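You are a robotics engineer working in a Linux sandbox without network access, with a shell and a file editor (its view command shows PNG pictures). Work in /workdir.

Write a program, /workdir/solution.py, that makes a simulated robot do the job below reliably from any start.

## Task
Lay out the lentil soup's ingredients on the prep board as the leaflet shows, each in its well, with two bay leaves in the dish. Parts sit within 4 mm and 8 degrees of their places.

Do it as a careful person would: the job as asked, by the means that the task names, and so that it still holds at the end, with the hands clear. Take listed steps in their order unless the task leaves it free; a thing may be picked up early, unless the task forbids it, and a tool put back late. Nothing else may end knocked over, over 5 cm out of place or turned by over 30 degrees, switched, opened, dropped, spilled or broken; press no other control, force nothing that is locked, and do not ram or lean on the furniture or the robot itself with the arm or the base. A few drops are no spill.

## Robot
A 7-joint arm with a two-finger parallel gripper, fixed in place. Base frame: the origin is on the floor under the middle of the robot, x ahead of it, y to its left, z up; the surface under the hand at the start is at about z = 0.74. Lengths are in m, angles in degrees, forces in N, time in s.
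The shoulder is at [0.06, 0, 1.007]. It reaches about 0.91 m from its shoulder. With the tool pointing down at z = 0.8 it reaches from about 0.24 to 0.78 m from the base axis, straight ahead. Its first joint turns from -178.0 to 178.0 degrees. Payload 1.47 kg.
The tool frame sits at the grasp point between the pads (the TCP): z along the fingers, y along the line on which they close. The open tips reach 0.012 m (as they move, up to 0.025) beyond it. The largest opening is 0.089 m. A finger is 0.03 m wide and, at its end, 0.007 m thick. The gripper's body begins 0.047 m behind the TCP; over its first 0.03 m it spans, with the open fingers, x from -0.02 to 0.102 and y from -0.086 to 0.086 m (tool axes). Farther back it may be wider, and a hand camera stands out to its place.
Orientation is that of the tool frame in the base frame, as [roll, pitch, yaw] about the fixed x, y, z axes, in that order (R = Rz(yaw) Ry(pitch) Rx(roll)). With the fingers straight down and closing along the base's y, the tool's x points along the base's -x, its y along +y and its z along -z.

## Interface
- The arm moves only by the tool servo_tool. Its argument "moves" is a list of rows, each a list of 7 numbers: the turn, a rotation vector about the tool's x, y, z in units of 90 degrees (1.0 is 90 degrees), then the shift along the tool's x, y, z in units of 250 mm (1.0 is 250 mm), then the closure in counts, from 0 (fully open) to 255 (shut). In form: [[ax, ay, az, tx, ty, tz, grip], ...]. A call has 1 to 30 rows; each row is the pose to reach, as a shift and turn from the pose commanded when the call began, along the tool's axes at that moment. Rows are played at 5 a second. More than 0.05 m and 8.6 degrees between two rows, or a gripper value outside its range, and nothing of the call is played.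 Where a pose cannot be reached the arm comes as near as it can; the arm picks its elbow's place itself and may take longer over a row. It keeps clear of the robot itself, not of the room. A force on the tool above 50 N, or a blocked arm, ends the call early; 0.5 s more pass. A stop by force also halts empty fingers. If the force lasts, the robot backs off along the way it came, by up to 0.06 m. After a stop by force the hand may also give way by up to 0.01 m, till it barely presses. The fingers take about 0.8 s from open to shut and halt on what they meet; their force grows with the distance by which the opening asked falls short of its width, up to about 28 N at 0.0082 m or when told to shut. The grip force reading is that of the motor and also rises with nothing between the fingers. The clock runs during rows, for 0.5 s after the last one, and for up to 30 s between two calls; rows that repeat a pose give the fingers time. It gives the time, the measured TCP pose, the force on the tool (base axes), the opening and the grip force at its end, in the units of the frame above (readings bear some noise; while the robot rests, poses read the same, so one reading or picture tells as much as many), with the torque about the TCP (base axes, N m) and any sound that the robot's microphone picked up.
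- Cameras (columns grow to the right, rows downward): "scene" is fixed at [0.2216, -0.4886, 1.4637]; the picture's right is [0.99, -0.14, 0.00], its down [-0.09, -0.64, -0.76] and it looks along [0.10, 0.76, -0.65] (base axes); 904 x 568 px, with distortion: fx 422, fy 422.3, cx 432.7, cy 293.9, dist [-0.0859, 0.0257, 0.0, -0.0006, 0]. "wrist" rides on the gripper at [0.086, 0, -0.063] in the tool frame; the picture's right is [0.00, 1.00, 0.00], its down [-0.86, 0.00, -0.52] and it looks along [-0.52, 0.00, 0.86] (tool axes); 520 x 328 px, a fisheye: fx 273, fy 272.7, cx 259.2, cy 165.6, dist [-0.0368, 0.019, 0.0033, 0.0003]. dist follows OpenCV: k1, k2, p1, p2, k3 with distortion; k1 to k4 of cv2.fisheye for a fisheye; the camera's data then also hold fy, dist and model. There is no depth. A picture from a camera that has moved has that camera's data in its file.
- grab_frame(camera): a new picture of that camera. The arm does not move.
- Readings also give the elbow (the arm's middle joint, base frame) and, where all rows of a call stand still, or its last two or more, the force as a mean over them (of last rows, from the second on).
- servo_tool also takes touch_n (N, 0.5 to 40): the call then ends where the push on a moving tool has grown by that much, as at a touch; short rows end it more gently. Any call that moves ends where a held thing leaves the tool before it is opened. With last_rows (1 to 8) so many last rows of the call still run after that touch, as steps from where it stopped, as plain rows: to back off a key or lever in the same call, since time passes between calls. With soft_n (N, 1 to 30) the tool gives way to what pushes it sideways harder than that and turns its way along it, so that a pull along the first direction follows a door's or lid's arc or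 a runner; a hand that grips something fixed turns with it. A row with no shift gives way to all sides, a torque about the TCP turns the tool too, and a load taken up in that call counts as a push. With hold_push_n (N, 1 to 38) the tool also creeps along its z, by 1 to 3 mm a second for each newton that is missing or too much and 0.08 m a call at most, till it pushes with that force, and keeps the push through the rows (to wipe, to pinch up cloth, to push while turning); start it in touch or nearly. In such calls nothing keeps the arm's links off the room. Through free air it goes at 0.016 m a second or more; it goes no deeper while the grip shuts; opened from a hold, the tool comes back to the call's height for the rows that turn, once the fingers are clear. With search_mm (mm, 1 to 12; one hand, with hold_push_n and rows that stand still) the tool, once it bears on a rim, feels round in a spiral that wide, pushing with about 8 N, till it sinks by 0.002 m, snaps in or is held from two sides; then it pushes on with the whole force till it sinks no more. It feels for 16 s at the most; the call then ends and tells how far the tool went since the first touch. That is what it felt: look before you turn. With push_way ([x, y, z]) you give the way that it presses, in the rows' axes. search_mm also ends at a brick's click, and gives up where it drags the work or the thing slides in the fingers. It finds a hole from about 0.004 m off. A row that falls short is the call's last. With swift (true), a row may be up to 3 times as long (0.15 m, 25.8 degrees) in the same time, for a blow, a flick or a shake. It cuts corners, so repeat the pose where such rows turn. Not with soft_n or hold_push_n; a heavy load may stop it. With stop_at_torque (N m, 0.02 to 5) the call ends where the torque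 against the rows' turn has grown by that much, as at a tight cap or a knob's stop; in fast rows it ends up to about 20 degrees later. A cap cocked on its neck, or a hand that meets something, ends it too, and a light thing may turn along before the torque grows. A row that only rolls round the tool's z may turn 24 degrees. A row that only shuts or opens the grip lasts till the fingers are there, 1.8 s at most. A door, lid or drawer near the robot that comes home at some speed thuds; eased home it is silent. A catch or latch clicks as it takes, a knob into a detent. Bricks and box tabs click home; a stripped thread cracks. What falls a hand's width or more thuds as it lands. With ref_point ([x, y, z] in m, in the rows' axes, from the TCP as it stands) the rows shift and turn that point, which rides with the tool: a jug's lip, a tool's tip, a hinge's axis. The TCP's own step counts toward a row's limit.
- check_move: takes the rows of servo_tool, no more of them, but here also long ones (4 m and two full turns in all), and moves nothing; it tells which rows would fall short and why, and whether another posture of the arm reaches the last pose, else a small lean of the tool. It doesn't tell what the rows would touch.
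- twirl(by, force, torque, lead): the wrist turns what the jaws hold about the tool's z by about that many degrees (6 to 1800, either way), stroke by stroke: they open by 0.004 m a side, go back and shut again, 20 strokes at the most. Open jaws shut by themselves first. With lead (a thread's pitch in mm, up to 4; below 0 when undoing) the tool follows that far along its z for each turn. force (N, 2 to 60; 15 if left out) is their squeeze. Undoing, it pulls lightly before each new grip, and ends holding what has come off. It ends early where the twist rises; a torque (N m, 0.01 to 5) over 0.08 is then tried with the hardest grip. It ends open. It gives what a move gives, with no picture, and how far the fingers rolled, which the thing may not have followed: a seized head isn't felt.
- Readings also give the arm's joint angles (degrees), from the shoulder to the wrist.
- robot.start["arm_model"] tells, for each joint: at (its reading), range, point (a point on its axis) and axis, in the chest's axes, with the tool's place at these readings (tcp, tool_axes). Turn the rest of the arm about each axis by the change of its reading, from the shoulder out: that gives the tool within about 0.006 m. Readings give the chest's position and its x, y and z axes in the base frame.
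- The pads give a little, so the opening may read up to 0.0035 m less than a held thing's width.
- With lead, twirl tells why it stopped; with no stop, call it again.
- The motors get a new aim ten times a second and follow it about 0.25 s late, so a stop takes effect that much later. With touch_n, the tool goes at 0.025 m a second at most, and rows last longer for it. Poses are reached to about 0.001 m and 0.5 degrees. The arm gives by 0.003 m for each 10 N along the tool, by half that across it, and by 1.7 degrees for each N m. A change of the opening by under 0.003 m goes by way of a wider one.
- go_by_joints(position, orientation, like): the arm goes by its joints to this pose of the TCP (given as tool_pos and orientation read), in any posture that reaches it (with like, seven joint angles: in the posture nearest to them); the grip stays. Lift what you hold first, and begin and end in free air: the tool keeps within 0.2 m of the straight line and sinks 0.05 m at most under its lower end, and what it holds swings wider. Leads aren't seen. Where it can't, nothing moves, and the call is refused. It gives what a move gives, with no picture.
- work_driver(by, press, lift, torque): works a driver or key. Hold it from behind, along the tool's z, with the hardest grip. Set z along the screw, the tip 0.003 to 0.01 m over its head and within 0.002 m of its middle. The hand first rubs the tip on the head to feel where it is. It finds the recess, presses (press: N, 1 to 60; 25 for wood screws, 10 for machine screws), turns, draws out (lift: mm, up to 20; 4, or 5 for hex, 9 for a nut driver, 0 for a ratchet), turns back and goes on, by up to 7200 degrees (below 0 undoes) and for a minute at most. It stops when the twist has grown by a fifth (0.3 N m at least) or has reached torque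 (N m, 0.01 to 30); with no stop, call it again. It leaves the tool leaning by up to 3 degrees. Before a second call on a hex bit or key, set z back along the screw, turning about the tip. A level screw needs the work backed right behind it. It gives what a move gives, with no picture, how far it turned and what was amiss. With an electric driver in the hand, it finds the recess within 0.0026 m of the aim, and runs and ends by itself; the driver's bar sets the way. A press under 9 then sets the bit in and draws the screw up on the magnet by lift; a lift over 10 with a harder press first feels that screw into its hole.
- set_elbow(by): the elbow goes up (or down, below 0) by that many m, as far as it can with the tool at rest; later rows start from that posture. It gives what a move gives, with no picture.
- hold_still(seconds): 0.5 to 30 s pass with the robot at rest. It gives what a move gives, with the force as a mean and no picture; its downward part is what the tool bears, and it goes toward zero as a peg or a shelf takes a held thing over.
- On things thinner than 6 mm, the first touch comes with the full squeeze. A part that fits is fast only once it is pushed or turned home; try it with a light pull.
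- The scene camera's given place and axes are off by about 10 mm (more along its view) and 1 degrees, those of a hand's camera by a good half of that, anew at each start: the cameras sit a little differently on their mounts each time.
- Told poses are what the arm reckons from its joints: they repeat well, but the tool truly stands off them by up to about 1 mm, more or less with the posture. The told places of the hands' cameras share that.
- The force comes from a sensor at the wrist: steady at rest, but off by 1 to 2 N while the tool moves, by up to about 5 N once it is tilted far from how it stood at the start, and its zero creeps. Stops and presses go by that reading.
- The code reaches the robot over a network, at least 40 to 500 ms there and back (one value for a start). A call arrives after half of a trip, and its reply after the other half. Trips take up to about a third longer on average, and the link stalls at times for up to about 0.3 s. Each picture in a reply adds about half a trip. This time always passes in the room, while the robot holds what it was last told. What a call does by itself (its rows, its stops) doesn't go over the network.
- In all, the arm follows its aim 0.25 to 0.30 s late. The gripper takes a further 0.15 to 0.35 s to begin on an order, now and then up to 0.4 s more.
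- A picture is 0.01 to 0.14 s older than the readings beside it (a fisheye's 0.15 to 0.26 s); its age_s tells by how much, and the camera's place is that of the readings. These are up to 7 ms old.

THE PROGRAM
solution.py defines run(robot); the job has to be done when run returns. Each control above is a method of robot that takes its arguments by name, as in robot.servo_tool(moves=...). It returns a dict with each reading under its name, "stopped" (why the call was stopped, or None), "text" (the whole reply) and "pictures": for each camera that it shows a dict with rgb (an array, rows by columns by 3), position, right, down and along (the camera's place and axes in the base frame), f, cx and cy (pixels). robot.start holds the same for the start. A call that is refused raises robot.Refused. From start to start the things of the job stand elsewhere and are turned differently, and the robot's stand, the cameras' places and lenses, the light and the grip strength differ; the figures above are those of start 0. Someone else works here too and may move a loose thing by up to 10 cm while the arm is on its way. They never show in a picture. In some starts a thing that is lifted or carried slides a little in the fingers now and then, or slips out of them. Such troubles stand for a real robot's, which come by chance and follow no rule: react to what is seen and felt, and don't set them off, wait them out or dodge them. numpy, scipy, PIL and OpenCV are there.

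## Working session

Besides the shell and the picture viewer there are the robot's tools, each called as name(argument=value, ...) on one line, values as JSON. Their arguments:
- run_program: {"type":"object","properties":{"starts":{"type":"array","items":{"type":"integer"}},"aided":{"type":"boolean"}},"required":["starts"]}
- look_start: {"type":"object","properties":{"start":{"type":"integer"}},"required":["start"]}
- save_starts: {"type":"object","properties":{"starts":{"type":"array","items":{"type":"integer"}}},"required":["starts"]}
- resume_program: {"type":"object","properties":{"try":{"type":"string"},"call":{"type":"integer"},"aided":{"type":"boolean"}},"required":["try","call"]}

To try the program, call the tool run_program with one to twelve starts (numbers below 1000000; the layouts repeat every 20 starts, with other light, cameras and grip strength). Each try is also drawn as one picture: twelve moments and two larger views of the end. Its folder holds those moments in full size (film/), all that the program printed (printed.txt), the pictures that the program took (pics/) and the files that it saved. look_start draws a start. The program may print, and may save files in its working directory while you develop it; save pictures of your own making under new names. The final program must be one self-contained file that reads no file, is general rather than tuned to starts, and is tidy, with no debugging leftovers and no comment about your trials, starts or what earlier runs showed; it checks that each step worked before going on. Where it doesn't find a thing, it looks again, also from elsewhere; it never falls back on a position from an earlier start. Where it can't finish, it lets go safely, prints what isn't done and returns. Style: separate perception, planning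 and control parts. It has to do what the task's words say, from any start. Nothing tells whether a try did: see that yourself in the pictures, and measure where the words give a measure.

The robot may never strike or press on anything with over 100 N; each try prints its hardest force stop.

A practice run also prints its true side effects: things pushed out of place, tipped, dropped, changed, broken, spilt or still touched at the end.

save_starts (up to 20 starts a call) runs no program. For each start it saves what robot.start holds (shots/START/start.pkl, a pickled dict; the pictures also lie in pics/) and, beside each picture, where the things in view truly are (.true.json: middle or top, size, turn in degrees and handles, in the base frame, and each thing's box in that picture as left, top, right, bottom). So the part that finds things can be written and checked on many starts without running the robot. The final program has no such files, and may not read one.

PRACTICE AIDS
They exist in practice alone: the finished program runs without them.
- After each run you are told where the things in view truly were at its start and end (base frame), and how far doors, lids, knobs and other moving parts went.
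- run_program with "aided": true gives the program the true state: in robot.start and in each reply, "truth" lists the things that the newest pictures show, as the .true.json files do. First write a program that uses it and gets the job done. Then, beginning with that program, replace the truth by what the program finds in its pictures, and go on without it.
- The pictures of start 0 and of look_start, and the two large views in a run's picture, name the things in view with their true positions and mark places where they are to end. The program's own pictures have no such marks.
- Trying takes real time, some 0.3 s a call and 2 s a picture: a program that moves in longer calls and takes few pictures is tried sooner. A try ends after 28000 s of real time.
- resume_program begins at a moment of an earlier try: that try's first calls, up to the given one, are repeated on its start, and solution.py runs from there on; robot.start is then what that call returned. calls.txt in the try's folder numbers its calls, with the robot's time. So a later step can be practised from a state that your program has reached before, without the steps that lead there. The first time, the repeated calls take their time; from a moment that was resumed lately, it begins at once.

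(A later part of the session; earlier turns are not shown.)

```bash
cd /workdir/runs; grep -E "start|step|zero" 012_start0/log.txt | cut -c1-120; for s in 0 1 2 3 4 5; do echo "-- $s"; grep -E "tomato (dir|hard|again)" 012_start$s/log.txt | awk '{$1="";$2=""; printf "%s |",$0} END {print ""}'; grep SAUS 012_start$s/log.txt | cut -c16-; done
```

```text
   0.0 start 0 /workdir/runs/012_start0
  26.0 step [0.11 0.26 0.1 ] got [ 0.1 -0.1  0. ] 0.0
  27.4 step [-0.47  0.33  0.16] got [0.1 1.2 1. ] 0.0
  28.9 step [-0.62  0.67  0.42] got [-1.  -0.1  0. ] 0.0
  30.3 step [0.95 0.09 1.76] got [ 1.1 -0.1  2.2] 0.0
  31.8 step [-4.11 -0.91 -2.69] got [-3.7  0.  -3.4] 0.0
  33.2 step [ 0.27  0.02 -0.13] got [ 0.  -0.1  0. ] 0.0
  34.7 step [-0.57 -0.19  0.01] got [0. 0. 0.] 0.0
  36.1 step [-0.17  0.78  0.61] got [-1.1  0.1  0.8] 0.0
  37.6 step [-1.64 -1.14 -0.11] got [-1.1 -0.8  0.2] 0.0
  39.1 step [-4.05  2.05  2.09] got [-3.9  1.5  1.8] 0.0
  40.3 zero got [ 0.   0.  -0.1] 0.0
  41.6 zero got [0. 0. 0.] 0.0
  42.8 zero got [0. 0. 0.] 0.0
-- 0
  dir -13 0.0493 3.0 -45.0 |  dir 2 0.0496 3.0 -45.0 |  dir 17 0.0493 3.0 -45.0 |  dir 32 0.0493 2.5 -45.0 |  dir 47 0.0493 2.5 -45.0 |  dir 62 0.0496 2.9 -45.0 |  dir 77 0.0493 2.4 -44.0 |  dir -13 0.0493 2.4 -45.0 |  hard 0.0493 3.2 |  again 0.0493 3.2 |
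variant 0 [(1, -81.7), (11, -78.9), (11, -78.9)]
variant fix [(1, -79.6), (0, -79.6), (0, -79.6)]
variant 2 [(0, -82.4), (0, -82.4), (0, -82.4), (0, -82.4)]
variant 3 [(1, -81.7), (0, -81.7), (1, -81.7), (0, -81.7), (0, -81.7)]
variant 0 [(0, -82.4), (0, -82.4), (0, -82.4)]
variant 1 [(0, -81.7), (1, -81.7), (10, -78.9), (10, -78.9)]
variant fix [(1, -80.3), (0, -78.9), (0, -78.9)]
variant 3 [(0, -82.4), (0, -82.4), (1, -83.1), (11, -79.6), (11, -79.6)]
variant fix [(1, -79.6), (0, -79.6), (0, -80.3)]
-- 1
  dir -78 0.05 3.9 -45.0 |  dir -63 0.0496 2.4 -45.0 |  dir -47 0.0496 2.6 -45.0 |  dir -33 0.05 3.8 -45.0 |  dir -18 0.0493 4.8 -45.0 |  dir -3 0.0496 3.1 -45.0 |  dir 12 0.0493 2.4 -45.0 |  dir -78 0.0496 3.1 -45.0 |  hard 0.0496 4.6 |  again 0.0496 4.3 |
variant 1 [(0, -82.1), (0, -82.1), (0, -82.1), (0, -82.1)]
variant 2 [(1, -82.1), (0, -82.1), (0, -82.1), (0, -82.1)]
variant 3 [(0, -81.4), (0, -81.4), (0, -82.8), (0, -82.8), (0, -82.8)]
variant 0 [(0, -82.1), (0, -82.1), (0, -82.1)]
variant 1 [(0, -82.1), (0, -82.1), (0, -82.1), (0, -82.1)]
variant 2 [(0, -82.1), (0, -82.1), (0, -82.1), (0, -82.1)]
variant 3 [(1, -82.1), (1, -82.1), (1, -82.1), (0, -82.1), (0, -82.1)]
variant 0 [(2, -82.1), (11, -79.3), (11, -79.3)]
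variant fix [(0, -80.0), (0, -80.0), (0, -80.0)]
-- 2
  dir -30 0.0496 3.5 -44.0 |  dir -15 0.0489 3.9 -44.0 |  dir 0 0.0496 3.4 -45.0 |  dir 14 0.0491 3.6 -44.0 |  dir 30 0.0491 2.1 -44.0 |  dir 45 0.0491 2.4 -44.0 |  dir 60 0.0496 3.4 -44.0 |  dir -30 0.0496 4.1 -44.0 |  hard 0.0491 6.8 |  again 0.0496 3.8 |
variant 2 [(0, -81.6), (0, -81.6), (0, -81.6), (0, -81.6)]
variant 3 [(0, -80.9), (0, -80.9), (1, -82.3), (0, -82.3), (0, -82.3)]
variant 0 [(0, -81.6), (0, -81.6), (0, -81.6)]
variant 1 [(1, -81.6), (1, -81.6), (9, -78.8), (9, -78.8)]
variant fix [(2, -80.2), (3, -79.5), (5, -78.8)]
variant 3 [(5, -81.6), (11, -81.6), (11, -81.6), (11, -81.6), (11, -81.6)]
variant fix [(1, -79.5), (0, -80.9), (0, -80.9)]
variant 1 [(0, -81.6), (0, -81.6), (0, -81.6), (0, -81.6)]
variant 2 [(0, -80.9), (0, -80.9), (0, -80.9), (0, -80.9)]
-- 3
  dir -16 0.0492 3.6 -45.0 |  dir -1 0.0496 3.1 -45.0 |  dir 13 0.0492 2.4 -45.0 |  dir 29 0.0492 2.0 -45.0 |  dir 43 0.0492 2.4 -45.0 |  dir 59 0.0496 3.4 -45.0 |  dir 74 0.0488 2.4 -45.0 |  dir -16 0.0492 3.3 -46.0 |  hard 0.0485 5.8 |  again 0.0492 3.2 |
variant 3 [(1, -81.9), (0, -81.9), (0, -82.6), (0, -81.9), (0, -81.9)]
variant 0 [(1, -81.9), (0, -81.9), (0, -81.9)]
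variant 1 [(1, -81.1), (1, -81.1), (4, -79.7), (4, -79.7)]
variant 2 [(3, -81.1), (10, -79.7), (11, -79.7), (11, -79.7)]
variant fix [(0, -79.7), (0, -79.7), (0, -79.7)]
variant 0 [(1, -81.1), (0, -80.4), (0, -80.4)]
variant 1 [(1, -81.9), (1, -81.9), (9, -79.0), (9, -79.0)]
variant fix [(2, -79.7), (2, -79.7), (2, -79.7)]
variant 3 [(2, -82.6), (11, -81.1), (9, -82.6), (11, -81.9), (11, -81.9)]
-- 4
  dir -43 0.0496 4.2 -45.0 |  dir -29 0.0496 5.3 -45.0 |  dir -13 0.0487 3.5 -45.0 |  dir 2 0.0496 3.4 -45.0 |  dir 17 0.0487 3.9 -45.0 |  dir 32 0.0487 2.6 -46.0 |  dir 47 0.0493 3.2 -46.0 |  dir -43 0.0496 4.2 -46.0 |  hard 0.0484 9.8 |  again 0.0496 4.6 |
-- 5
  dir 23 0.0493 2.6 -45.0 |  dir 8 0.0493 2.9 -45.0 |  dir -7 0.0493 2.7 -45.0 |  dir -22 0.0497 3.7 -45.0 |  dir -37 0.0497 4.5 -45.0 |  dir -52 0.0493 1.8 -45.0 |  dir -67 0.0493 3.9 -45.0 |  dir 23 0.0493 3.1 -45.0 |  hard 0.0475 8.1 |  again 0.0493 2.5 |
variant 1 [(1, -81.9), (1, -81.9), (9, -79.1), (9, -79.1)]
variant fix [(2, -80.6), (4, -79.1), (5, -79.1)]
variant 3 [(5, -81.2), (10, -81.2), (9, -82.7), (11, -81.2), (11, -81.2)]
variant fix [(0, -80.5), (0, -80.5), (0, -80.5)]
variant 1 [(1, -82.0), (0, -82.0), (10, -79.1), (10, -79.1)]
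variant fix [(1, -79.8), (0, -79.1), (0, -79.1)]
variant 3 [(0, -82.0), (0, -82.0), (0, -82.0), (0, -82.0), (0, -82.0)]
variant 0 [(1, -80.5), (0, -80.5), (0, -80.5)]
variant 1 [(0, -81.2), (1, -81.2), (7, -78.4), (7, -78.4)]
```

```bash
cd /workdir/dev && wc -l *.py && cat build.py && cat p0_geom.py p1_models.py p1_shapes.py
```

```text
   149 a1.py
    83 base.py
     4 build.py
    55 cal1.py
    40 cam.py
    27 col.py
    12 col2.py
    33 col3.py
    82 dev_tail.py
    16 dots.py
     9 ds.py
    18 e1.py
    17 e2.py
    31 e3.py
    19 e4.py
    45 e5.py
    13 exp.py
     7 l3.py
    56 lib.py
     7 look1.py
    11 look2.py
   110 p0_geom.py
    68 p1_models.py
   157 p1_shapes.py
   204 p2_fit.py
    49 p2_marks.py
   185 p2_scene.py
   120 p2_view.py
   163 p3_moves.py
    95 p3_plan.py
   312 p4_control.py
    41 shp.py
    23 shp2.py
     8 shp3.py
    16 slides.py
     7 t1.py
    18 t2.py
    11 t3.py
    17 t4.py
    27 t5.py
    12 t6.py
    19 t7.py
    13 t8.py
    46 x1.py
  2455 total
import sys
parts=['p0_geom.py','p1_models.py','p1_shapes.py','p2_view.py','p2_fit.py','p2_marks.py','p2_scene.py','p3_plan.py','p3_moves.py','p4_control.py']
s=''.join(open('/workdir/dev/'+p).read() for p in parts+sys.argv[1:])
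open('/workdir/solution.py','w').write(s); print(len(s.splitlines()),'lines')
"""Lays out the lentil soup's ingredients on the prep board, in the leaflet's order.

Perception fits models of the board and the things to the hand camera's pictures.  Planning chooses
grasps, viewpoints and routes over a height map.  Control moves each part, looks whether it sits in its
place, and finds it and moves it again where it doesn't.
"""

import collections
import functools
import itertools

import cv2
import numpy as np
from scipy import ndimage
from scipy.interpolate import CubicSpline
from scipy.spatial.transform import Rotation

# =============================================================================
# Geometry.  Poses are 4 x 4 matrices; lengths are in m and angles in degrees.
# =============================================================================

MM = 0.001
EX, EY, EZ = np.eye(3)


def unit(v):
    return v / np.maximum(np.linalg.norm(v, axis=-1, keepdims=True), 1e-12)


def turn(vector):
    """The rotation matrix of a rotation vector."""
    return Rotation.from_rotvec(np.asarray(vector, float), degrees=True).as_matrix()


def turn_vector(matrix):
    return Rotation.from_matrix(matrix).as_rotvec(degrees=True)


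def pose(position=(0, 0, 0), rotation=None, yaw=0.0):
    matrix = np.eye(4)
    matrix[:3, :3] = turn(EZ * yaw) if rotation is None else rotation
    matrix[:3, 3] = position
    return matrix


def inverse(matrix):
    return np.linalg.inv(matrix)


def apply(matrix, points):
    return np.asarray(points, float) @ matrix[:3, :3].T + matrix[:3, 3]


def shifted(matrix, shift):
    return pose(matrix[:3, 3] + shift, matrix[:3, :3])


def wrap(angle):
    return (angle + 180.0) % 360.0 - 180.0


def bearing(v):
    return np.degrees(np.arctan2(v[..., 1], v[..., 0]))


def heading(angle):
    return np.array([np.cos(np.radians(angle)), np.sin(np.radians(angle)), 0.0])


def angle_between(a, b):
    return np.degrees(np.arccos(np.clip(np.sum(unit(a) * unit(b), -1), -1, 1)))


def gap(a, b):
    """How far two poses are apart: distance and angle."""
    return np.linalg.norm(a[:3, 3] - b[:3, 3]), np.linalg.norm(turn_vector(a[:3, :3].T @ b[:3, :3]))


FINGERS_DOWN = np.diag([1.0, -1.0, -1.0])


def hand_rotation(spin, lean=0.0, toward=0.0):
    """Fingers down, camera on the side of the bearing spin; then the fingers lean toward a bearing."""
    return turn(np.cross(heading(toward), EZ) * lean) @ turn(EZ * spin) @ FINGERS_DOWN


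def wrist_roll(tools):
    """The roll of the wrist that tool poses ask for; 0 with the camera facing the arm's base from beyond."""
    x, z = tools[..., :3, 0], tools[..., :3, 2]
    level = x[..., :2] + z[..., :2] * (x[..., 2] / (1 - z[..., 2]))[..., None]
    return wrap(bearing(level) - bearing(tools[..., :2, 3]))


def blend(a, b, shares):
    """Tool poses from a to b, rolling the way that keeps the wrist off its stops."""
    ends = []
    for tool in (a, b):
        z = tool[:3, 2]
        ends.append(np.r_[tool[:3, 3], unit(np.cross(-EZ, z)) * angle_between(-EZ, z),
                          bearing(tool[:3, 3]) + wrist_roll(tool)])
    states = ends[0] + np.outer(shares, ends[1] - ends[0])
    return np.array([pose(s[:3], turn(s[3:6]) @ turn(EZ * s[6]) @ FINGERS_DOWN) for s in states])


def path_steps(a, b, shift, angle):
    """Tool poses from a (left out) to b, no farther apart than this shift and angle."""
    probe = blend(a, b, np.linspace(0, 1, 9))
    distance, sweep = np.sum([gap(p, q) for p, q in zip(probe, probe[1:])], 0)
    count = int(np.ceil(max(1, distance / shift, sweep / angle)))
    return blend(a, b, np.arange(1, count + 1) / count)


# =============================================================================
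# The kit: the board's drawing, and the shapes and colours of the things.
# =============================================================================

TABLE_HEIGHT = 0.740
BOARD_HALF = (0.180, 0.125)
BOARD_THICKNESS = 0.020
WELL_DEPTH = 0.012
SLATE_HALF = (0.440, 0.170)
SLATE_THICKNESS = 0.012
BOARD_HEIGHT = TABLE_HEIGHT + SLATE_THICKNESS + BOARD_THICKNESS

# Wells as (x, y, half length, half width, corner radius) in mm, in the leaflet's order.  The board's
# frame has its origin in the middle of the top face and its y toward the leaflet.
WELLS = {name: np.array(figures) * MM for name, figures in {
    "jar": (-135, 82, 29, 29, 29),
    "coriander": (100, 82, 21, 21, 21),
    "cumin": (25, 82, 21, 21, 21),
    "oregano": (-50, 82, 21, 21, 21),
    "tomato": (-62, 0, 28.5, 28.5, 28.5),
    "onion": (-135, 0, 25, 25, 25),
    "first potato": (8, 6, 27, 27, 27),
    "second potato": (78, 16, 27, 27, 27),
    "squash": (27, -82, 45, 26, 0),
    "sausage": (-100, -82, 70, 19, 0),
    "dish": (127, -70, 42, 42, 42)}.items()}
LEAF_PLACES = {"first leaf": (0.127, -0.059, -0.006), "second leaf": (0.127, -0.081, -0.006)}
RACK_SLOTS = (-0.020, 0.020)


def box_distance(points, half, corner=0.0):
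    """The signed distance of points of a plane from a rectangle with rounded corners."""
    q = np.abs(points[..., :2]) - half + corner
    return np.linalg.norm(np.maximum(q, 0), axis=-1) + np.minimum(q.max(-1), 0) - corner


def ground_height(points):
    """The height of board, slate or table under points of the board's frame."""
    on_board = box_distance(points, BOARD_HALF) < 0
    height = np.where(box_distance(points, SLATE_HALF) < 0, 0.0, -SLATE_THICKNESS) - BOARD_THICKNESS * ~on_board
    for well in WELLS.values():
        height[box_distance(points[..., :2] - well[:2], well[2:4], well[4]) < 0] = -WELL_DEPTH
    return height


def ring(count):
    angles = np.linspace(0, 2 * np.pi, count, endpoint=False)
    return np.c_[np.cos(angles), np.sin(angles), np.zeros(count)]


def board_edges():
    """Points on the edges of the board's top face, with the directions that lead off the face."""
    points, normals = [], []
    for figures, sign in [(w, -1) for w in WELLS.values()] + [(np.r_[0, 0, BOARD_HALF, 0], 1)]:
        middle, half = np.r_[figures[:2], 0], np.r_[figures[2:4], 0]
        if figures[4]:
            outward = ring(32)
            points.append(middle + outward * half)
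            normals.append(sign * outward)
            continue
        for outward in ring(4):
            along = np.cross(EZ, outward)
            shares = np.linspace(-0.88, 0.88, int(abs(along @ half) / 0.005) + 2)
            points.append(middle + (outward + np.outer(shares, along)) * half)
            normals.append(np.tile(sign * outward, (len(shares), 1)))
    return np.vstack(points) - EZ * 0.5 * MM, np.vstack(normals)


class Shape:
    """A thing's skin: a grid of points in mm whose rows are closed loops, with a paint for each point.

    Overlapping runs of rows make convex pieces.  A label is a disc on the top face: radius, height and the paint round it.
    """

    def __init__(self, grid, paints, run=None, label=None, dots=None):
        self.grid = grid = grid * MM
        run = run or len(grid)
        self.pieces = [grid[first:first + run].reshape(-1, 3) for first in range(0, len(grid) - run + 1, run // 2)]
        self.label = label and (lathe([label[:2]], 40)[0] * MM, label[2])
        self.dots = dots
        self.cloud = ndimage.zoom(np.concatenate([grid, grid[:, :1]], 1), (3, 4, 1), order=1).reshape(-1, 3)
        self.low, self.high = grid.min((0, 1)), grid.max((0, 1))
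        self.corners = grid.reshape(-1, 3)[np.unique(np.argmax(grid.reshape(-1, 3) @ directions(120).T, axis=0))]
        beside = np.roll(grid, -1, 1)
        middles = ((grid + beside)[1:] + (grid + beside)[:-1]).reshape(-1, 3) / 4
        facets = np.cross(beside[1:] - grid[:-1], beside[:-1] - grid[1:]).reshape(-1, 3) / 2
        areas = np.linalg.norm(facets, axis=1)
        chosen = np.random.default_rng(0).permutation(np.searchsorted(
            np.cumsum(areas), (np.arange(SKIN_SPOTS) + 0.5) * areas.sum() / SKIN_SPOTS))
        self.spots = middles[chosen]
        self.normals = unit(facets[chosen]) * np.sign(np.sum(facets * middles))
        self.spot_paints = np.broadcast_to(paints, grid.shape[:2])[1:].ravel()[chosen]
        self.paints = tuple(sorted(set(self.spot_paints) - {ANY}))


# Small marks on a skin: their places and size, and the mix of red, green and blue in which they stand out.
Dots = collections.namedtuple("Dots", "points size mix")
SKIN_SPOTS = 600
ANY = "any"


def directions(count):
    """Directions spread evenly over the sphere."""
    height, angle = np.linspace(-1, 1, count), np.arange(count) * np.pi * (3 - np.sqrt(5))
    return np.c_[np.sqrt(1 - height ** 2)[:, None] * np.c_[np.cos(angle), np.sin(angle)], height]


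def lathe(profile, count=47):
    """The grid of a body turned about z, from rows of (radius, height)."""
    profile = np.array(profile, float)
    return profile[:, None, :1] * ring(count) + profile[:, None, 1:] * EZ


def smooth(rows, count):
    """A smooth curve through the rows."""
    return CubicSpline(np.linspace(0, 1, len(rows)), rows)(np.linspace(0, 1, count))


def turned(*rows, label=None):
    """A body turned about z, from rows of (radius, height, the paint that leads up to them)."""
    profile, paints = [rows[0][:2]], [rows[0][2]]
    for before, row in zip(rows, rows[1:]):
        count = int(np.hypot(row[0] - before[0], row[1] - before[1]) / 4) + 1
        profile += list(np.linspace(before[:2], row[:2], count + 1)[1:])
        paints += [row[2]] * count
    return Shape(lathe(profile), np.array(paints)[:, None], label=label)


def tin(paint):
    return turned((0, -19, ANY), (19, -19, ANY), (19.8, -18, paint), (19.8, 18, paint), (18.7, 19, paint),
                  (15, 19, paint), (0, 19, ANY), label=(14.9, 19, paint))


def bulb(profile, paint, crown):
    return Shape(lathe(np.maximum(smooth(profile, 31), (0, -21.5))), paint, dots=crown)


def potato():
    """A lumpy body whose radius is a polynomial of the direction."""
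    angles = np.linspace(0, np.pi, 31)
    way = lathe(np.c_[np.sin(angles), -np.cos(angles)])
    powers = [p for p in itertools.product(range(5), repeat=3) if sum(p) in (3, 4)]
    terms = (1.0, -3.0, -2.2, 2.4, -3.9, 4.3, 0.6, -0.7, 0.1, 2.9, -0.3, 1.6, -3.0, 0.3, 1.4, 0.0, -2.1, 4.8, 0.2,
             -4.7, 5.1, 0.1, -0.3, 0.2, 4.6)
    eyes = [(-16.4, -16.2, 0.2), (2.2, -20.0, 2.6), (-4.7, 20.3, 3.0), (-14.4, 14.6, 6.8), (-15.8, -12.0, 10.7),
            (6.9, 17.0, 10.2), (16.3, 9.5, 12.6), (10.3, -11.6, 16.1)]
    radius = 21 + sum(term * np.prod(way ** power, -1) for term, power in zip(terms, powers))
    return Shape(way * radius[..., None], "potato", dots=Dots(np.array(eyes) * MM, 1.3 * MM, (-1, 0, 0)))


def sausage():
    """Bent, with the tied tip toward -x and the outer side toward +y."""
    stations = [(0, -58.5), (7.9, -57), (11.6, -53), *[(13.8, x) for x in range(-44, 52, 10)],
                (13.6, 57), (10.3, 60), (0, 61)]
    grid = lathe(stations, 23)[..., [2, 0, 1]]
    angle, radius = grid[..., 0] / 290, 290 + grid[..., 1]
    return Shape(np.dstack([radius * np.sin(angle), radius * np.cos(angle) - 287.3, grid[..., 2]]), "sausage", 4)


def squash():
    """A wedge of a hollow fruit along x, lying on one cut face, with the other toward -y."""
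    steps, angles = np.linspace(0, np.pi, 25), np.radians(np.linspace(0, 78, 11))
    x, arc = -41.3 * np.cos(steps), np.c_[np.cos(angles), 0.97 * np.sin(angles)]
    outer = (smooth([49.7, 46.6, 41.5, 40.3, 44.8], 25) * np.sin(steps))[:, None, None] * arc
    inner = 21 * np.sqrt(np.maximum(1 - (x / 26) ** 2, 0))[:, None, None] * arc[::-2]
    faces = [np.linspace(a, b, 5, axis=1)[:, 1:-1] for a, b in ((outer[:, -1], inner[:, 0]), (inner[:, -1], outer[:, 0]))]
    loops = np.concatenate([outer, faces[0], inner, faces[1]], 1) + (-20.7, -20)
    paints = ["rind"] * 10 + ["flesh"] * 4 + [ANY] * 5 + ["flesh"] * 4
    return Shape(np.dstack([np.broadcast_to(x[:, None], loops.shape[:2]), loops]), paints, 5)


def leaf():
    """Flat, with the stalk toward -x."""
    half = smooth([1.0, 7.0, 9.8, 10.3, 9.1, 5.6, 0.7], 25)[:, None]
    loops = np.broadcast_arrays(np.linspace(-30, 30, 25)[:, None], half * ring(16)[:, 0], 0.6 * ring(16)[:, 1])
    return Shape(np.dstack(loops), "leaf")


def rack():
    """The block with two slots that the leaves stand in."""
    corners = np.array([(-1, -1), (1, -1), (1, 1), (-1, 1), (-1, -1)]) * (39.8, 19.8)
    loop = np.vstack([np.linspace(a, b, 6, endpoint=False) for a, b in zip(corners, corners[1:])])
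    rows = [(1, z) for z in np.linspace(-13, 13, 5)] + [(scale, 13) for scale in (0.75, 0.5, 0.25, 0)]
    return Shape(np.array([np.c_[loop * scale, np.full(len(loop), z)] for scale, z in [(0, -13)] + rows]), "wood")


SHAPES = {
    "jar": turned((0, -43, ANY), (25, -43, ANY), (28, -40, "lentils"), (28, 24, "lentils"), (28, 31, ANY),
                  (27.8, 41.5, "gold"), (26.4, 42.8, "gold"), (22, 42.8, "gold"), (0, 42.8, "paper"), label=(22, 42.8, "gold")),
    "coriander": tin("yellow"),
    "cumin": tin("blue"),
    "oregano": tin("green"),
    "paprika": tin("red"),
    "tomato": bulb([(0, -21), (12.5, -21.3), (23, -14), (25.9, -1), (21.6, 12), (11.5, 19.5), (0, 20.8)],
                   "tomato", Dots(EZ[None] * 20.3 * MM, 2 * MM, (0, 1, -0.6))),
    "onion": bulb([(0, -21.5), (11.5, -20), (19.7, -11.5), (24.7, 0), (22.4, 12.7), (12.5, 21.2), (0, 22.5)],
                  "onion", Dots(EZ[None] * 24 * MM, 2.5 * MM, (-1, 0, 0))),
    "potato": potato(),
    "squash": squash(),
    "sausage": sausage(),
    "dish": turned((0, -14.5, ANY), (32, -14.5, ANY), (34, -10, "china"), (46.7, 12, "china"), (46.7, 13.6, "china"),
                   (44, 13.6, "china"), (33, -10.5, "china"), (0, -10.5, "china")),
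    "leaf": leaf(),
    "rack": rack()}

# Paints as ranges of hue (degrees), saturation and lightness, with the slate as the neutral grey.
PAINTS = {
    "blue": ((-145, -80), (0.14, 2.0), (-3, 0.5)),
    "red": ((0, 10), (0.50, 1.25), (-3, 1)),
    "tomato": ((8, 36), (0.90, 2.0), (-3, 1)),
    "potato": ((10, 31), (0.60, 1.0), (-3, 1)),
    "sausage": ((19, 44), (0.62, 1.45), (-3, 1)),
    "onion": ((46, 63), (0.22, 0.55), (-0.8, 2)),
    "lentils": ((48, 66), (0.22, 0.65), (-1.0, 1)),
    "wood": ((45, 68), (0.40, 0.95), (-1.2, 1)),
    "flesh": ((61, 70), (0.66, 1.2), (-1.0, 1)),
    "gold": ((66, 77), (0.52, 1.4), (-1.2, 2)),
    "yellow": ((71, 87), (0.70, 3.0), (-2, 2)),
    "leaf": ((69, 90), (0.17, 0.45), (-1.0, 1)),
    "rind": ((73, 118), (0.18, 0.70), (-3, -0.45)),
    "green": ((86, 138), (0.42, 1.3), (-3, 1)),
    "paper": ((45, 70), (0.07, 0.22), (-0.3, 2)),
    "china": ((-180, 180), (0.0, 0.10), (0.25, 2))}
```

```bash
cd /workdir/dev && cat p2_view.py p2_fit.py p2_marks.py
```

```text
# =============================================================================
# Perception: pictures, and fitting shapes to them.
# =============================================================================

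def nudge(step):
    """The pose of a small shift (the first three figures) and turn (the last three)."""
    return pose(step[:3], turn(step[3:6]))


CAMERA_SPREAD = np.array([0.007, 0.007, 0.012, 0.8, 0.8, 0.8])  # how far a camera may sit off its told place


class Camera:
    """What is learnt about a camera: the error of its told place, and how it shows the slate's grey."""

    def __init__(self):
        self.error, self.grey = np.zeros(6), np.full(3, 75.0)


class View:
    """One picture, with the camera that took it."""

    def __init__(self, picture, camera):
        axes = np.array([picture[key] for key in ("right", "down", "along")]).T
        self.told = pose(picture["position"], Rotation.from_matrix(axes).as_matrix())
        self.camera, self.maps = camera, {}
        self.focal = np.array([picture["f"], picture.get("fy", picture["f"])])
        self.middle = np.array([picture["cx"], picture["cy"]])
        self.dist = np.array(picture.get("dist", np.zeros(5)), float)
        self.fisheye = picture.get("model") == "fisheye"
        self.rgb = np.asarray(picture["rgb"], np.float32)
        self.usable = np.zeros(self.rgb.shape[:2], np.float32)
        self.usable[2:-2, 2:-2] = 1

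    @property
    def eye(self):
        return apply(self.told, self.camera.error[:3])

    def colours(self):
        """Hue, saturation and lightness of each pixel."""
        logs = np.log((cv2.GaussianBlur(self.rgb, (0, 0), 0.7) + 4) / (self.camera.grey + 4).astype(np.float32))
        a, b = logs[..., 0] - logs[..., 1], logs[..., 1] - logs[..., 2]
        return np.degrees(np.arctan2(b, a)), np.hypot(a, b), logs.mean(-1)

    def likeness(self, *paints):
        """How much each pixel looks like one of these paints, from 0 to 1."""
        if paints not in self.maps and len(paints) > 1:
            self.maps[paints] = np.max([self.likeness(paint) for paint in paints], axis=0)
        elif paints not in self.maps:
            hue, saturation, lightness = (np.maximum(np.maximum(low - value, value - high), 0)
                                          for value, (low, high) in zip(self.colours, PAINTS[paints[0]]))
            off = (np.radians(hue) * self.colours[1]) ** 2 + saturation ** 2 + (lightness / 5) ** 2
            self.maps[paints] = 1 / (1 + (off / 0.035 ** 2) ** 2)
        return self.maps[paints]

    def project(self, points, change=0.0):
        """The pixels of points of the base frame; far outside for points that the lens can't see."""
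        q = apply(inverse(self.told @ nudge(self.camera.error + change)), points)
        radius = np.maximum(np.hypot(q[..., 0], q[..., 1]), 1e-9)
        angle, k = np.arctan2(radius, q[..., 2]), self.dist
        if self.fisheye:
            bent = angle * np.polyval([k[3], k[2], k[1], k[0], 1], angle ** 2)
        else:
            bent = np.tan(angle) * np.polyval([k[4], k[1], k[0], 1], np.tan(angle) ** 2)
        bent = np.where(angle < (1.3 if self.fisheye else 1.0), bent, 20)
        return q[..., :2] * (bent / radius)[..., None] * self.focal + self.middle

    def mask_hand(self, tool, opening):
        """Marks the pixels that show the fingers as not usable."""
        for low, high in hand_boxes(opening)[:10]:
            corners = np.array(list(itertools.product(*zip(low, high))))
            hull = cv2.convexHull(self.project(apply(tool, corners)).astype(np.int32))
            cv2.fillConvexPoly(self.usable, hull, 0)


def sample(image, pixels):
    """The image's values at pixels, interpolated; 0 outside of it."""
    flat = pixels.reshape(-1, 2).astype(np.float32)
    padded = np.zeros((len(flat) // 1024 + 1, 1024, 2), np.float32)
    padded.reshape(-1, 2)[:len(flat)] = flat
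    values = cv2.remap(image, padded, None, cv2.INTER_LINEAR)
    return values.reshape(-1, *image.shape[2:])[:len(flat)].reshape(pixels.shape[:-1] + image.shape[2:])


def level_grid(middle, half, pitch):
    """A level grid of points round a middle point, rows by columns by 3."""
    x, y = np.meshgrid(*[np.arange(-round(h / pitch), round(h / pitch) + 1) * pitch for h in half])
    return np.stack([x, y, np.zeros_like(x)], -1) + middle


def board_candidates(view, middle, half, pitch, count):
    """Rough poses of the board at a given height, the best first, by matching its drawing."""
    grid = level_grid(middle, (half, half), pitch)
    pixels = view.project(grid)
    colour = np.log(sample(view.rgb, pixels) + 10)
    seen = sample(view.usable, pixels) > 0.99
    features = np.dstack([colour[..., 0], 2 * (colour[..., 0] - colour[..., 2])])
    features[~seen] = np.median(features[seen], axis=0)
    patch = level_grid(np.zeros(3), (0.26, 0.26), pitch)
    found = []
    for yaw in range(0, 360, 4):
        local = patch @ turn(EZ * yaw)
        inside, height = box_distance(local, BOARD_HALF), ground_height(local)
        score = 0
        for channel, drawing, where in ((0, inside < 0, inside < 0.035), (1, inside < 0, inside < 0.035),
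                                        (0, height == 0, inside < -0.008)):
            weights = where.astype(np.float32)
            match = cv2.matchTemplate(features[..., channel], drawing.astype(np.float32), cv2.TM_CCOEFF_NORMED,
                                      mask=weights)
            score = score + np.clip(np.nan_to_num(match, posinf=0, neginf=0), -1, 1) / 3
        row, column = np.unravel_index(score.argmax(), score.shape)
        found.append((score.max(), pose(grid[row + len(patch) // 2, column + len(patch) // 2], yaw=yaw)))
    kept = []
    for score, board in sorted(found, key=lambda item: -item[0]):
        if all(gap(board, other)[0] > 0.15 for _, other in kept):
            kept.append((score, board))
    return kept[:count]


class Trace:
    """Where one picture shows edges near the expected outline of a shape."""

    def __init__(self, view, place, points, normals, reach, paints):
        pixels = view.project(apply(place, points))
        offsets = np.arange(-reach - 3, reach + 3.1, 0.5)
        lines = pixels[:, None] + offsets[:, None] * normals[:, None]
        usable = ndimage.minimum_filter1d(sample(view.usable, lines), 7, axis=1) > 0.99
        keep = usable[:, len(offsets) // 2]
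        light = (sample(view.rgb, lines) / 255) ** GAMMA
        slopes = ndimage.gaussian_filter1d(light, 1.3, axis=1, order=1)
        brightness = ndimage.uniform_filter1d(light.mean(-1), 13, axis=1) + 0.01
        if paints:
            inner, outer = (sample(view.likeness(*paints), lines + side * normals[:, None]) for side in (-2, 2))
            size, credit = np.linalg.norm(slopes, axis=-1), (0.1 + 0.9 * inner) * (1 - 0.7 * outer)
        else:
            size, credit = -slopes[..., 0], 1.0
        before, here, after = size[:, :-2], size[:, 1:-1], size[:, 2:]
        peak = (here > before) & (here >= after) & usable[:, 1:-1] & (np.abs(offsets[1:-1]) <= reach)
        contrast = (np.maximum(here, 0) * (credit / brightness)[:, 1:-1] * peak) ** 2
        self.view, self.points, self.normals, self.pixels = view, points[keep], normals[keep], pixels[keep]
        self.offsets = (offsets[1:-1] + 0.25 * peak * (before - after) / np.minimum(before - 2 * here + after, -1e-6))[keep]
        self.weights = (contrast / (contrast.max(1, keepdims=True, initial=0) + FAINT_EDGE ** 2))[keep]

    def rates(self, place, with_camera=False):
        """How the outline moves along its normals with the shape's pose and the camera's error."""
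        sizes = np.array([1e-5] * 3 + [1e-3] * 3)
        moved = [self.view.project(apply(place @ nudge(step), self.points)) for step in np.diag(sizes)]
        if with_camera:
            moved += [self.view.project(apply(place, self.points), step) for step in np.diag(CAMERA_SPREAD / 1000)]
            sizes = np.r_[sizes, CAMERA_SPREAD / 1000]
        return np.sum((np.array(moved) - self.pixels) * self.normals, -1).T / sizes

    def pull(self, expected, blur):
        """For each point, the offset of the edges near the expected offset, and how sure that is."""
        weights = self.weights * np.exp(-0.5 * ((self.offsets - expected[:, None]) / blur) ** 2)
        total = weights.sum(1)
        return np.sum(weights * self.offsets, 1) / (total + 1e-12), total / (total + 0.15)

    def support(self):
        """For each point, whether an edge lies on it."""
        return np.any((self.weights > 0.2) & (np.abs(self.offsets) < 1.0), axis=1)


GAMMA = 1.9
FAINT_EDGE = 0.025
EDGE_ERROR = 1.0


def solve_edges(traces, rates, reach, stiffness, lead):
    """The step that lays outlines on their edges, against a stiffness that draws the step toward -lead."""
    step = np.zeros(len(lead))
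    for blur in np.geomspace(max(reach / 2, 0.8), max(reach / 6, 0.6), 6):
        matrix, vector = stiffness.copy(), -stiffness @ lead
        for trace, rate in zip(traces, rates):
            offsets, sure = trace.pull(rate @ step, blur)
            weighted = rate.T * sure / max(EDGE_ERROR, blur) ** 2
            matrix += weighted @ rate
            vector += weighted @ offsets
        step = np.linalg.solve(matrix, vector)
    return step


def trace_board(view, board, reach):
    points, outward = board_edges()
    placed, outward = apply(board, points), outward @ board[:3, :3].T
    pixels = view.project(placed)
    normals = unit(view.project(placed + 1e-4 * np.cross(outward, EZ)) - pixels) @ [[0, 1], [-1, 0]]
    normals *= np.sign(np.sum(normals * (view.project(placed + 1e-4 * outward) - pixels), 1, keepdims=True))
    return Trace(view, board, points, normals, reach, None)


def fit_board(views, board, spread, reaches, with_camera=False):
    """The board's pose and the share of its edges that bear it out; can also correct the camera's error."""
    error = views[0].camera.error
    stiffness = np.diag(np.r_[spread, CAMERA_SPREAD if with_camera else []] ** -2.0)
    lead = np.r_[np.zeros(6), error if with_camera else []]
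    for reach in reaches:
        traces = [trace_board(view, board, reach) for view in views]
        step = solve_edges(traces, [trace.rates(board, with_camera) for trace in traces], reach, stiffness, lead)
        board, lead = board @ nudge(step), lead + step
        if with_camera:
            error += step[6:]
    return board, np.concatenate([trace.support() for trace in traces])


def loop_normals(pixels):
    """The outward normals of a closed loop of pixels."""
    normals = unit(np.roll(pixels, -1, 0) - np.roll(pixels, 1, 0)) @ [[0, 1], [-1, 0]]
    return normals * np.sign(np.sum(normals * (pixels - pixels.mean(0))))


def outline(shape, place, view, spacing=3.0):
    """Points of a shape that lie on its outline in a picture, and the outline's normals there."""
    loops, hulls = [], []
    for piece in shape.pieces:
        pixels = view.project(apply(place, piece)).astype(np.float32)
        order = cv2.convexHull(pixels, returnPoints=False)[:, 0]
        hulls.append(pixels[order])
        order = np.r_[order, order[0]]
        lengths = np.r_[0, np.cumsum(np.linalg.norm(np.diff(pixels[order], axis=0), axis=1))]
        stops = np.linspace(0, lengths[-1], int(np.clip(lengths[-1] / spacing, 12, 120)), endpoint=False)
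        loops.append(np.transpose([np.interp(stops, lengths, column) for column in piece[order].T]))
    points, normals = [], []
    for index, loop in enumerate(loops):
        pixels = view.project(apply(place, loop))
        others = hulls[:index] + hulls[index + 1:]
        free = np.array([all(cv2.pointPolygonTest(hull, tuple(pixel), True) < 0.3 for hull in others) for pixel in pixels])
        points.append(loop[free])
        normals.append(loop_normals(pixels)[free])
    return np.vstack(points), np.vstack(normals)


def trace_shape(shape, place, view, reach, hidden):
    """The traces of a shape's outline and label in a picture, without the points that other things hide."""
    points, normals = outline(shape, place, view)
    lines = [(points, normals, shape.paints)]
    if shape.label and angle_between(place[:3, 2], view.eye - apply(place, shape.label[0][0])) < 65:
        points, paint = shape.label
        lines.append((points, -loop_normals(view.project(apply(place, points))), (paint,)))
    free = [~hidden(apply(place, points), view.eye) for points, _, _ in lines]
    return [Trace(view, place, points[ok], normals[ok], reach, paints) for (points, normals, paints), ok in zip(lines, free)]


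def paint_scores(shape, places, views, count=SKIN_SPOTS, hidden=None):
    """For each pose, the share of the skin that shows its paints, and the share of its surroundings that does."""
    spots, corners = (points @ places[:, :3, :3].transpose(0, 2, 1) + places[:, None, :3, 3]
                      for points in (shape.spots[:count], shape.corners))
    normals = shape.normals[:count] @ places[:, :3, :3].transpose(0, 2, 1)
    paints, ways, sums = shape.spot_paints[:count], ring(12)[:, :2], np.zeros((4, len(places)))
    for view in views:
        pixels = view.project(spots)
        like = np.full(pixels.shape[:2], 0.6)
        for paint in shape.paints:
            like[:, paints == paint] = sample(view.likeness(paint), pixels[:, paints == paint])
        weights = np.maximum(np.sum(normals * unit(view.eye - spots), -1), 0) * sample(view.usable, pixels)
        if hidden:
            weights *= ~hidden(spots, view.eye)
        pixels = view.project(corners)
        rim = np.take_along_axis(pixels, (pixels @ ways.T).argmax(1)[..., None], 1) + 4.5 * ways
        rim = np.hstack([rim, (rim + np.roll(rim, 1, 1)) / 2])
        seen = sample(view.usable, rim)
        beside = seen * sample(view.likeness(*shape.paints), rim)
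        sums += [np.sum(weights * like, 1), weights.sum(1), beside.sum(1), seen.sum(1)]
    return sums[0] / (sums[1] + 0.01 * count), sums[2] / (sums[3] + 1)


def scatter(places, spread, count, random):
    """Copies of poses, shifted and turned at random about the base's axes."""
    copies = np.repeat(places, count, 0)
    steps = random.normal(size=(len(copies), 6)) * spread
    copies[:, :3, :3] = turn(steps[:, 3:]) @ copies[:, :3, :3]
    copies[:, :3, 3] += steps[:, :3]
    return copies


def search_pose(shape, views, seeds, spread, hidden=None):
    """The pose near one of the seeds at which the shape's paints match the pictures best."""
    random, places = np.random.default_rng(0), np.array(seeds)
    for scale, keep, copies, count in ((1, 12, 20, 150), (0.6, 8, 20, 300), (0.35, 4, 25, 300), (0.2, 1, 0, 600)):
        own, beside = paint_scores(shape, places, views, count, hidden)
        order = np.argsort(beside - own)[:keep]
        places = np.vstack([places[order], scatter(places[order], np.multiply(spread, scale), copies, random)])
    return places[0]


# A fitted pose; its quality is the share of the outline that lies on edges times that of the skin in its paint.
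Fit = collections.namedtuple("Fit", "place quality")


def fit_shape(shape, views, place, spread, hidden, axes=np.eye(3), reaches=(5, 3, 2)):
    """Lays a shape's outline on the edges in the pictures; the spread is along and about the given axes."""
    into = np.kron(np.eye(2), place[:3, :3].T @ axes)
    stiffness, lead = into @ np.diag(np.array(spread, float) ** -2) @ into.T, np.zeros(6)
    for reach in reaches:
        traces = [trace for view in views for trace in trace_shape(shape, place, view, reach, hidden)]
        step = solve_edges(traces, [trace.rates(place) for trace in traces], reach, stiffness, lead)
        place, lead = place @ nudge(step), lead + step
    support = np.concatenate([trace.support() for trace in traces])
    own, _ = paint_scores(shape, place[None], views, hidden=hidden)
    return Fit(place, own[0] * support.sum() / (len(support) + 3))


def rough_poses(shape, views, cells, postures, count):
    """Poses on these ground points, in one of the postures, at which the shape's paints show best."""
    lifts = -np.min(postures[:, 2] @ shape.spots.T, axis=1)
    shown = 0
    for view in views:
        like = ndimage.maximum_filter(cv2.blur(view.likeness(*shape.paints) * view.usable, (5, 5)), 21)
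        shown = np.maximum(shown, sample(like, view.project(cells + EZ * np.median(lifts))))
    cell, posture = np.nonzero(np.tile(shown > 0.5, (len(postures), 1)).T)
    chosen = np.random.default_rng(0).permutation(len(cell))[:15000]
    places = np.tile(np.eye(4), (len(chosen), 1, 1))
    places[:, :3, :3] = postures[posture[chosen]]
    places[:, :3, 3] = cells[cell[chosen]] + np.outer(lifts[posture[chosen]], EZ)
    own, beside = paint_scores(shape, places, views, 100)
    places, groups = places[np.argsort(beside - own)], []
    while len(places) and len(groups) < count:
        near = np.linalg.norm(places[:, :3, 3] - places[0, :3, 3], axis=1) < 0.03
        groups.append(places[near][:150])
        places = places[~near]
    return groups


def dot_map(shape, place, view):
    """How much each pixel inside a shape's outline looks like one of its dots."""
    inside = np.zeros_like(view.usable)
    cv2.fillConvexPoly(inside, cv2.convexHull(view.project(apply(place, 0.93 * shape.corners)).astype(np.int32)), 1)
    inside *= view.usable
    size = shape.dots.size * view.focal[0] / np.linalg.norm(view.eye - place[:3, 3])
    shade = np.log(view.rgb + 8) @ np.float32(shape.dots.mix) * inside
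    fine, coarse = (cv2.GaussianBlur(shade, (0, 0), s) / (cv2.GaussianBlur(inside, (0, 0), s) + 1e-3)
                    for s in (0.8 * size, 3 * size))
    return (fine - coarse) * inside


def turn_to_dots(shape, place, views, spread, seeds=None):
    """The pose turned so that the shape's dots lie on those in the pictures, and how clear they are."""
    maps, random = [dot_map(shape, place, view) for view in views], np.random.default_rng(0)
    spread = np.r_[0, 0, 0, spread]
    places = scatter(place[None], spread, 800, random) if seeds is None else seeds
    for scale, keep in ((0.4, 10), (0.15, 4), (0.05, 1), (0, 1)):
        dots = shape.dots.points @ places[:, :3, :3].transpose(0, 2, 1) + place[:3, 3]
        sums = 0
        for view, shown in zip(views, maps):
            pixels = view.project(dots)
            facing = np.sum(unit(dots - place[:3, 3]) * unit(view.eye - dots), -1)
            weights = np.clip((facing - 0.25) / 0.3, 0, 1) * sample(view.usable, pixels)
            sums = sums + np.array([np.sum(weights * sample(shown, pixels), 1), weights.sum(1)])
        scores = sums[0] / (sums[1] + 0.25 * len(views) * np.sqrt(len(shape.dots.points)))
        order = np.argsort(-scores)[:keep]
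        places = np.vstack([places[order], scatter(places[order], np.minimum(spread, 20) * scale, 40, random)])
    return places[0], scores[order[0]]


def turn_to_label(shape, place, views):
    """The pose turned about its axis, by a right angle at most, so that x runs along the label's lines."""
    radius, _, height = shape.label[0][0]
    disc = level_grid(EZ * height, (radius, radius), 0.7 * MM).reshape(-1, 3)
    disc = disc[np.hypot(disc[:, 0], disc[:, 1]) < radius - 2 * MM]
    shade = np.zeros(len(disc))
    for view in views:
        pixels = view.project(apply(place, disc))
        if angle_between(place[:3, 2], view.eye - place[:3, 3]) < 55 and sample(view.usable, pixels).min() > 0.99:
            shade += np.log(sample(view.rgb, pixels)[:, 2] + 8)
    shade -= np.c_[disc[:, :2], np.ones(len(disc))] @ np.linalg.lstsq(np.c_[disc[:, :2], np.ones(len(disc))], shade, rcond=None)[0]
    angles, lines = np.arange(-90, 90), np.arange(-radius, radius, 0.7 * MM)
    near = np.exp(-(((disc @ turn(np.outer(angles, EZ))[:, :, 1].T)[..., None] - lines) / (0.8 * MM)) ** 2)
    scores = np.sum(np.einsum("k,kal->al", shade, near) ** 2 / (near.sum(0) + 1), axis=1)
    clear = scores.max() > 2 * np.median(scores) and shade.std() > 0.04
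    return place @ pose(yaw=angles[scores.argmax()]) if clear else place
```

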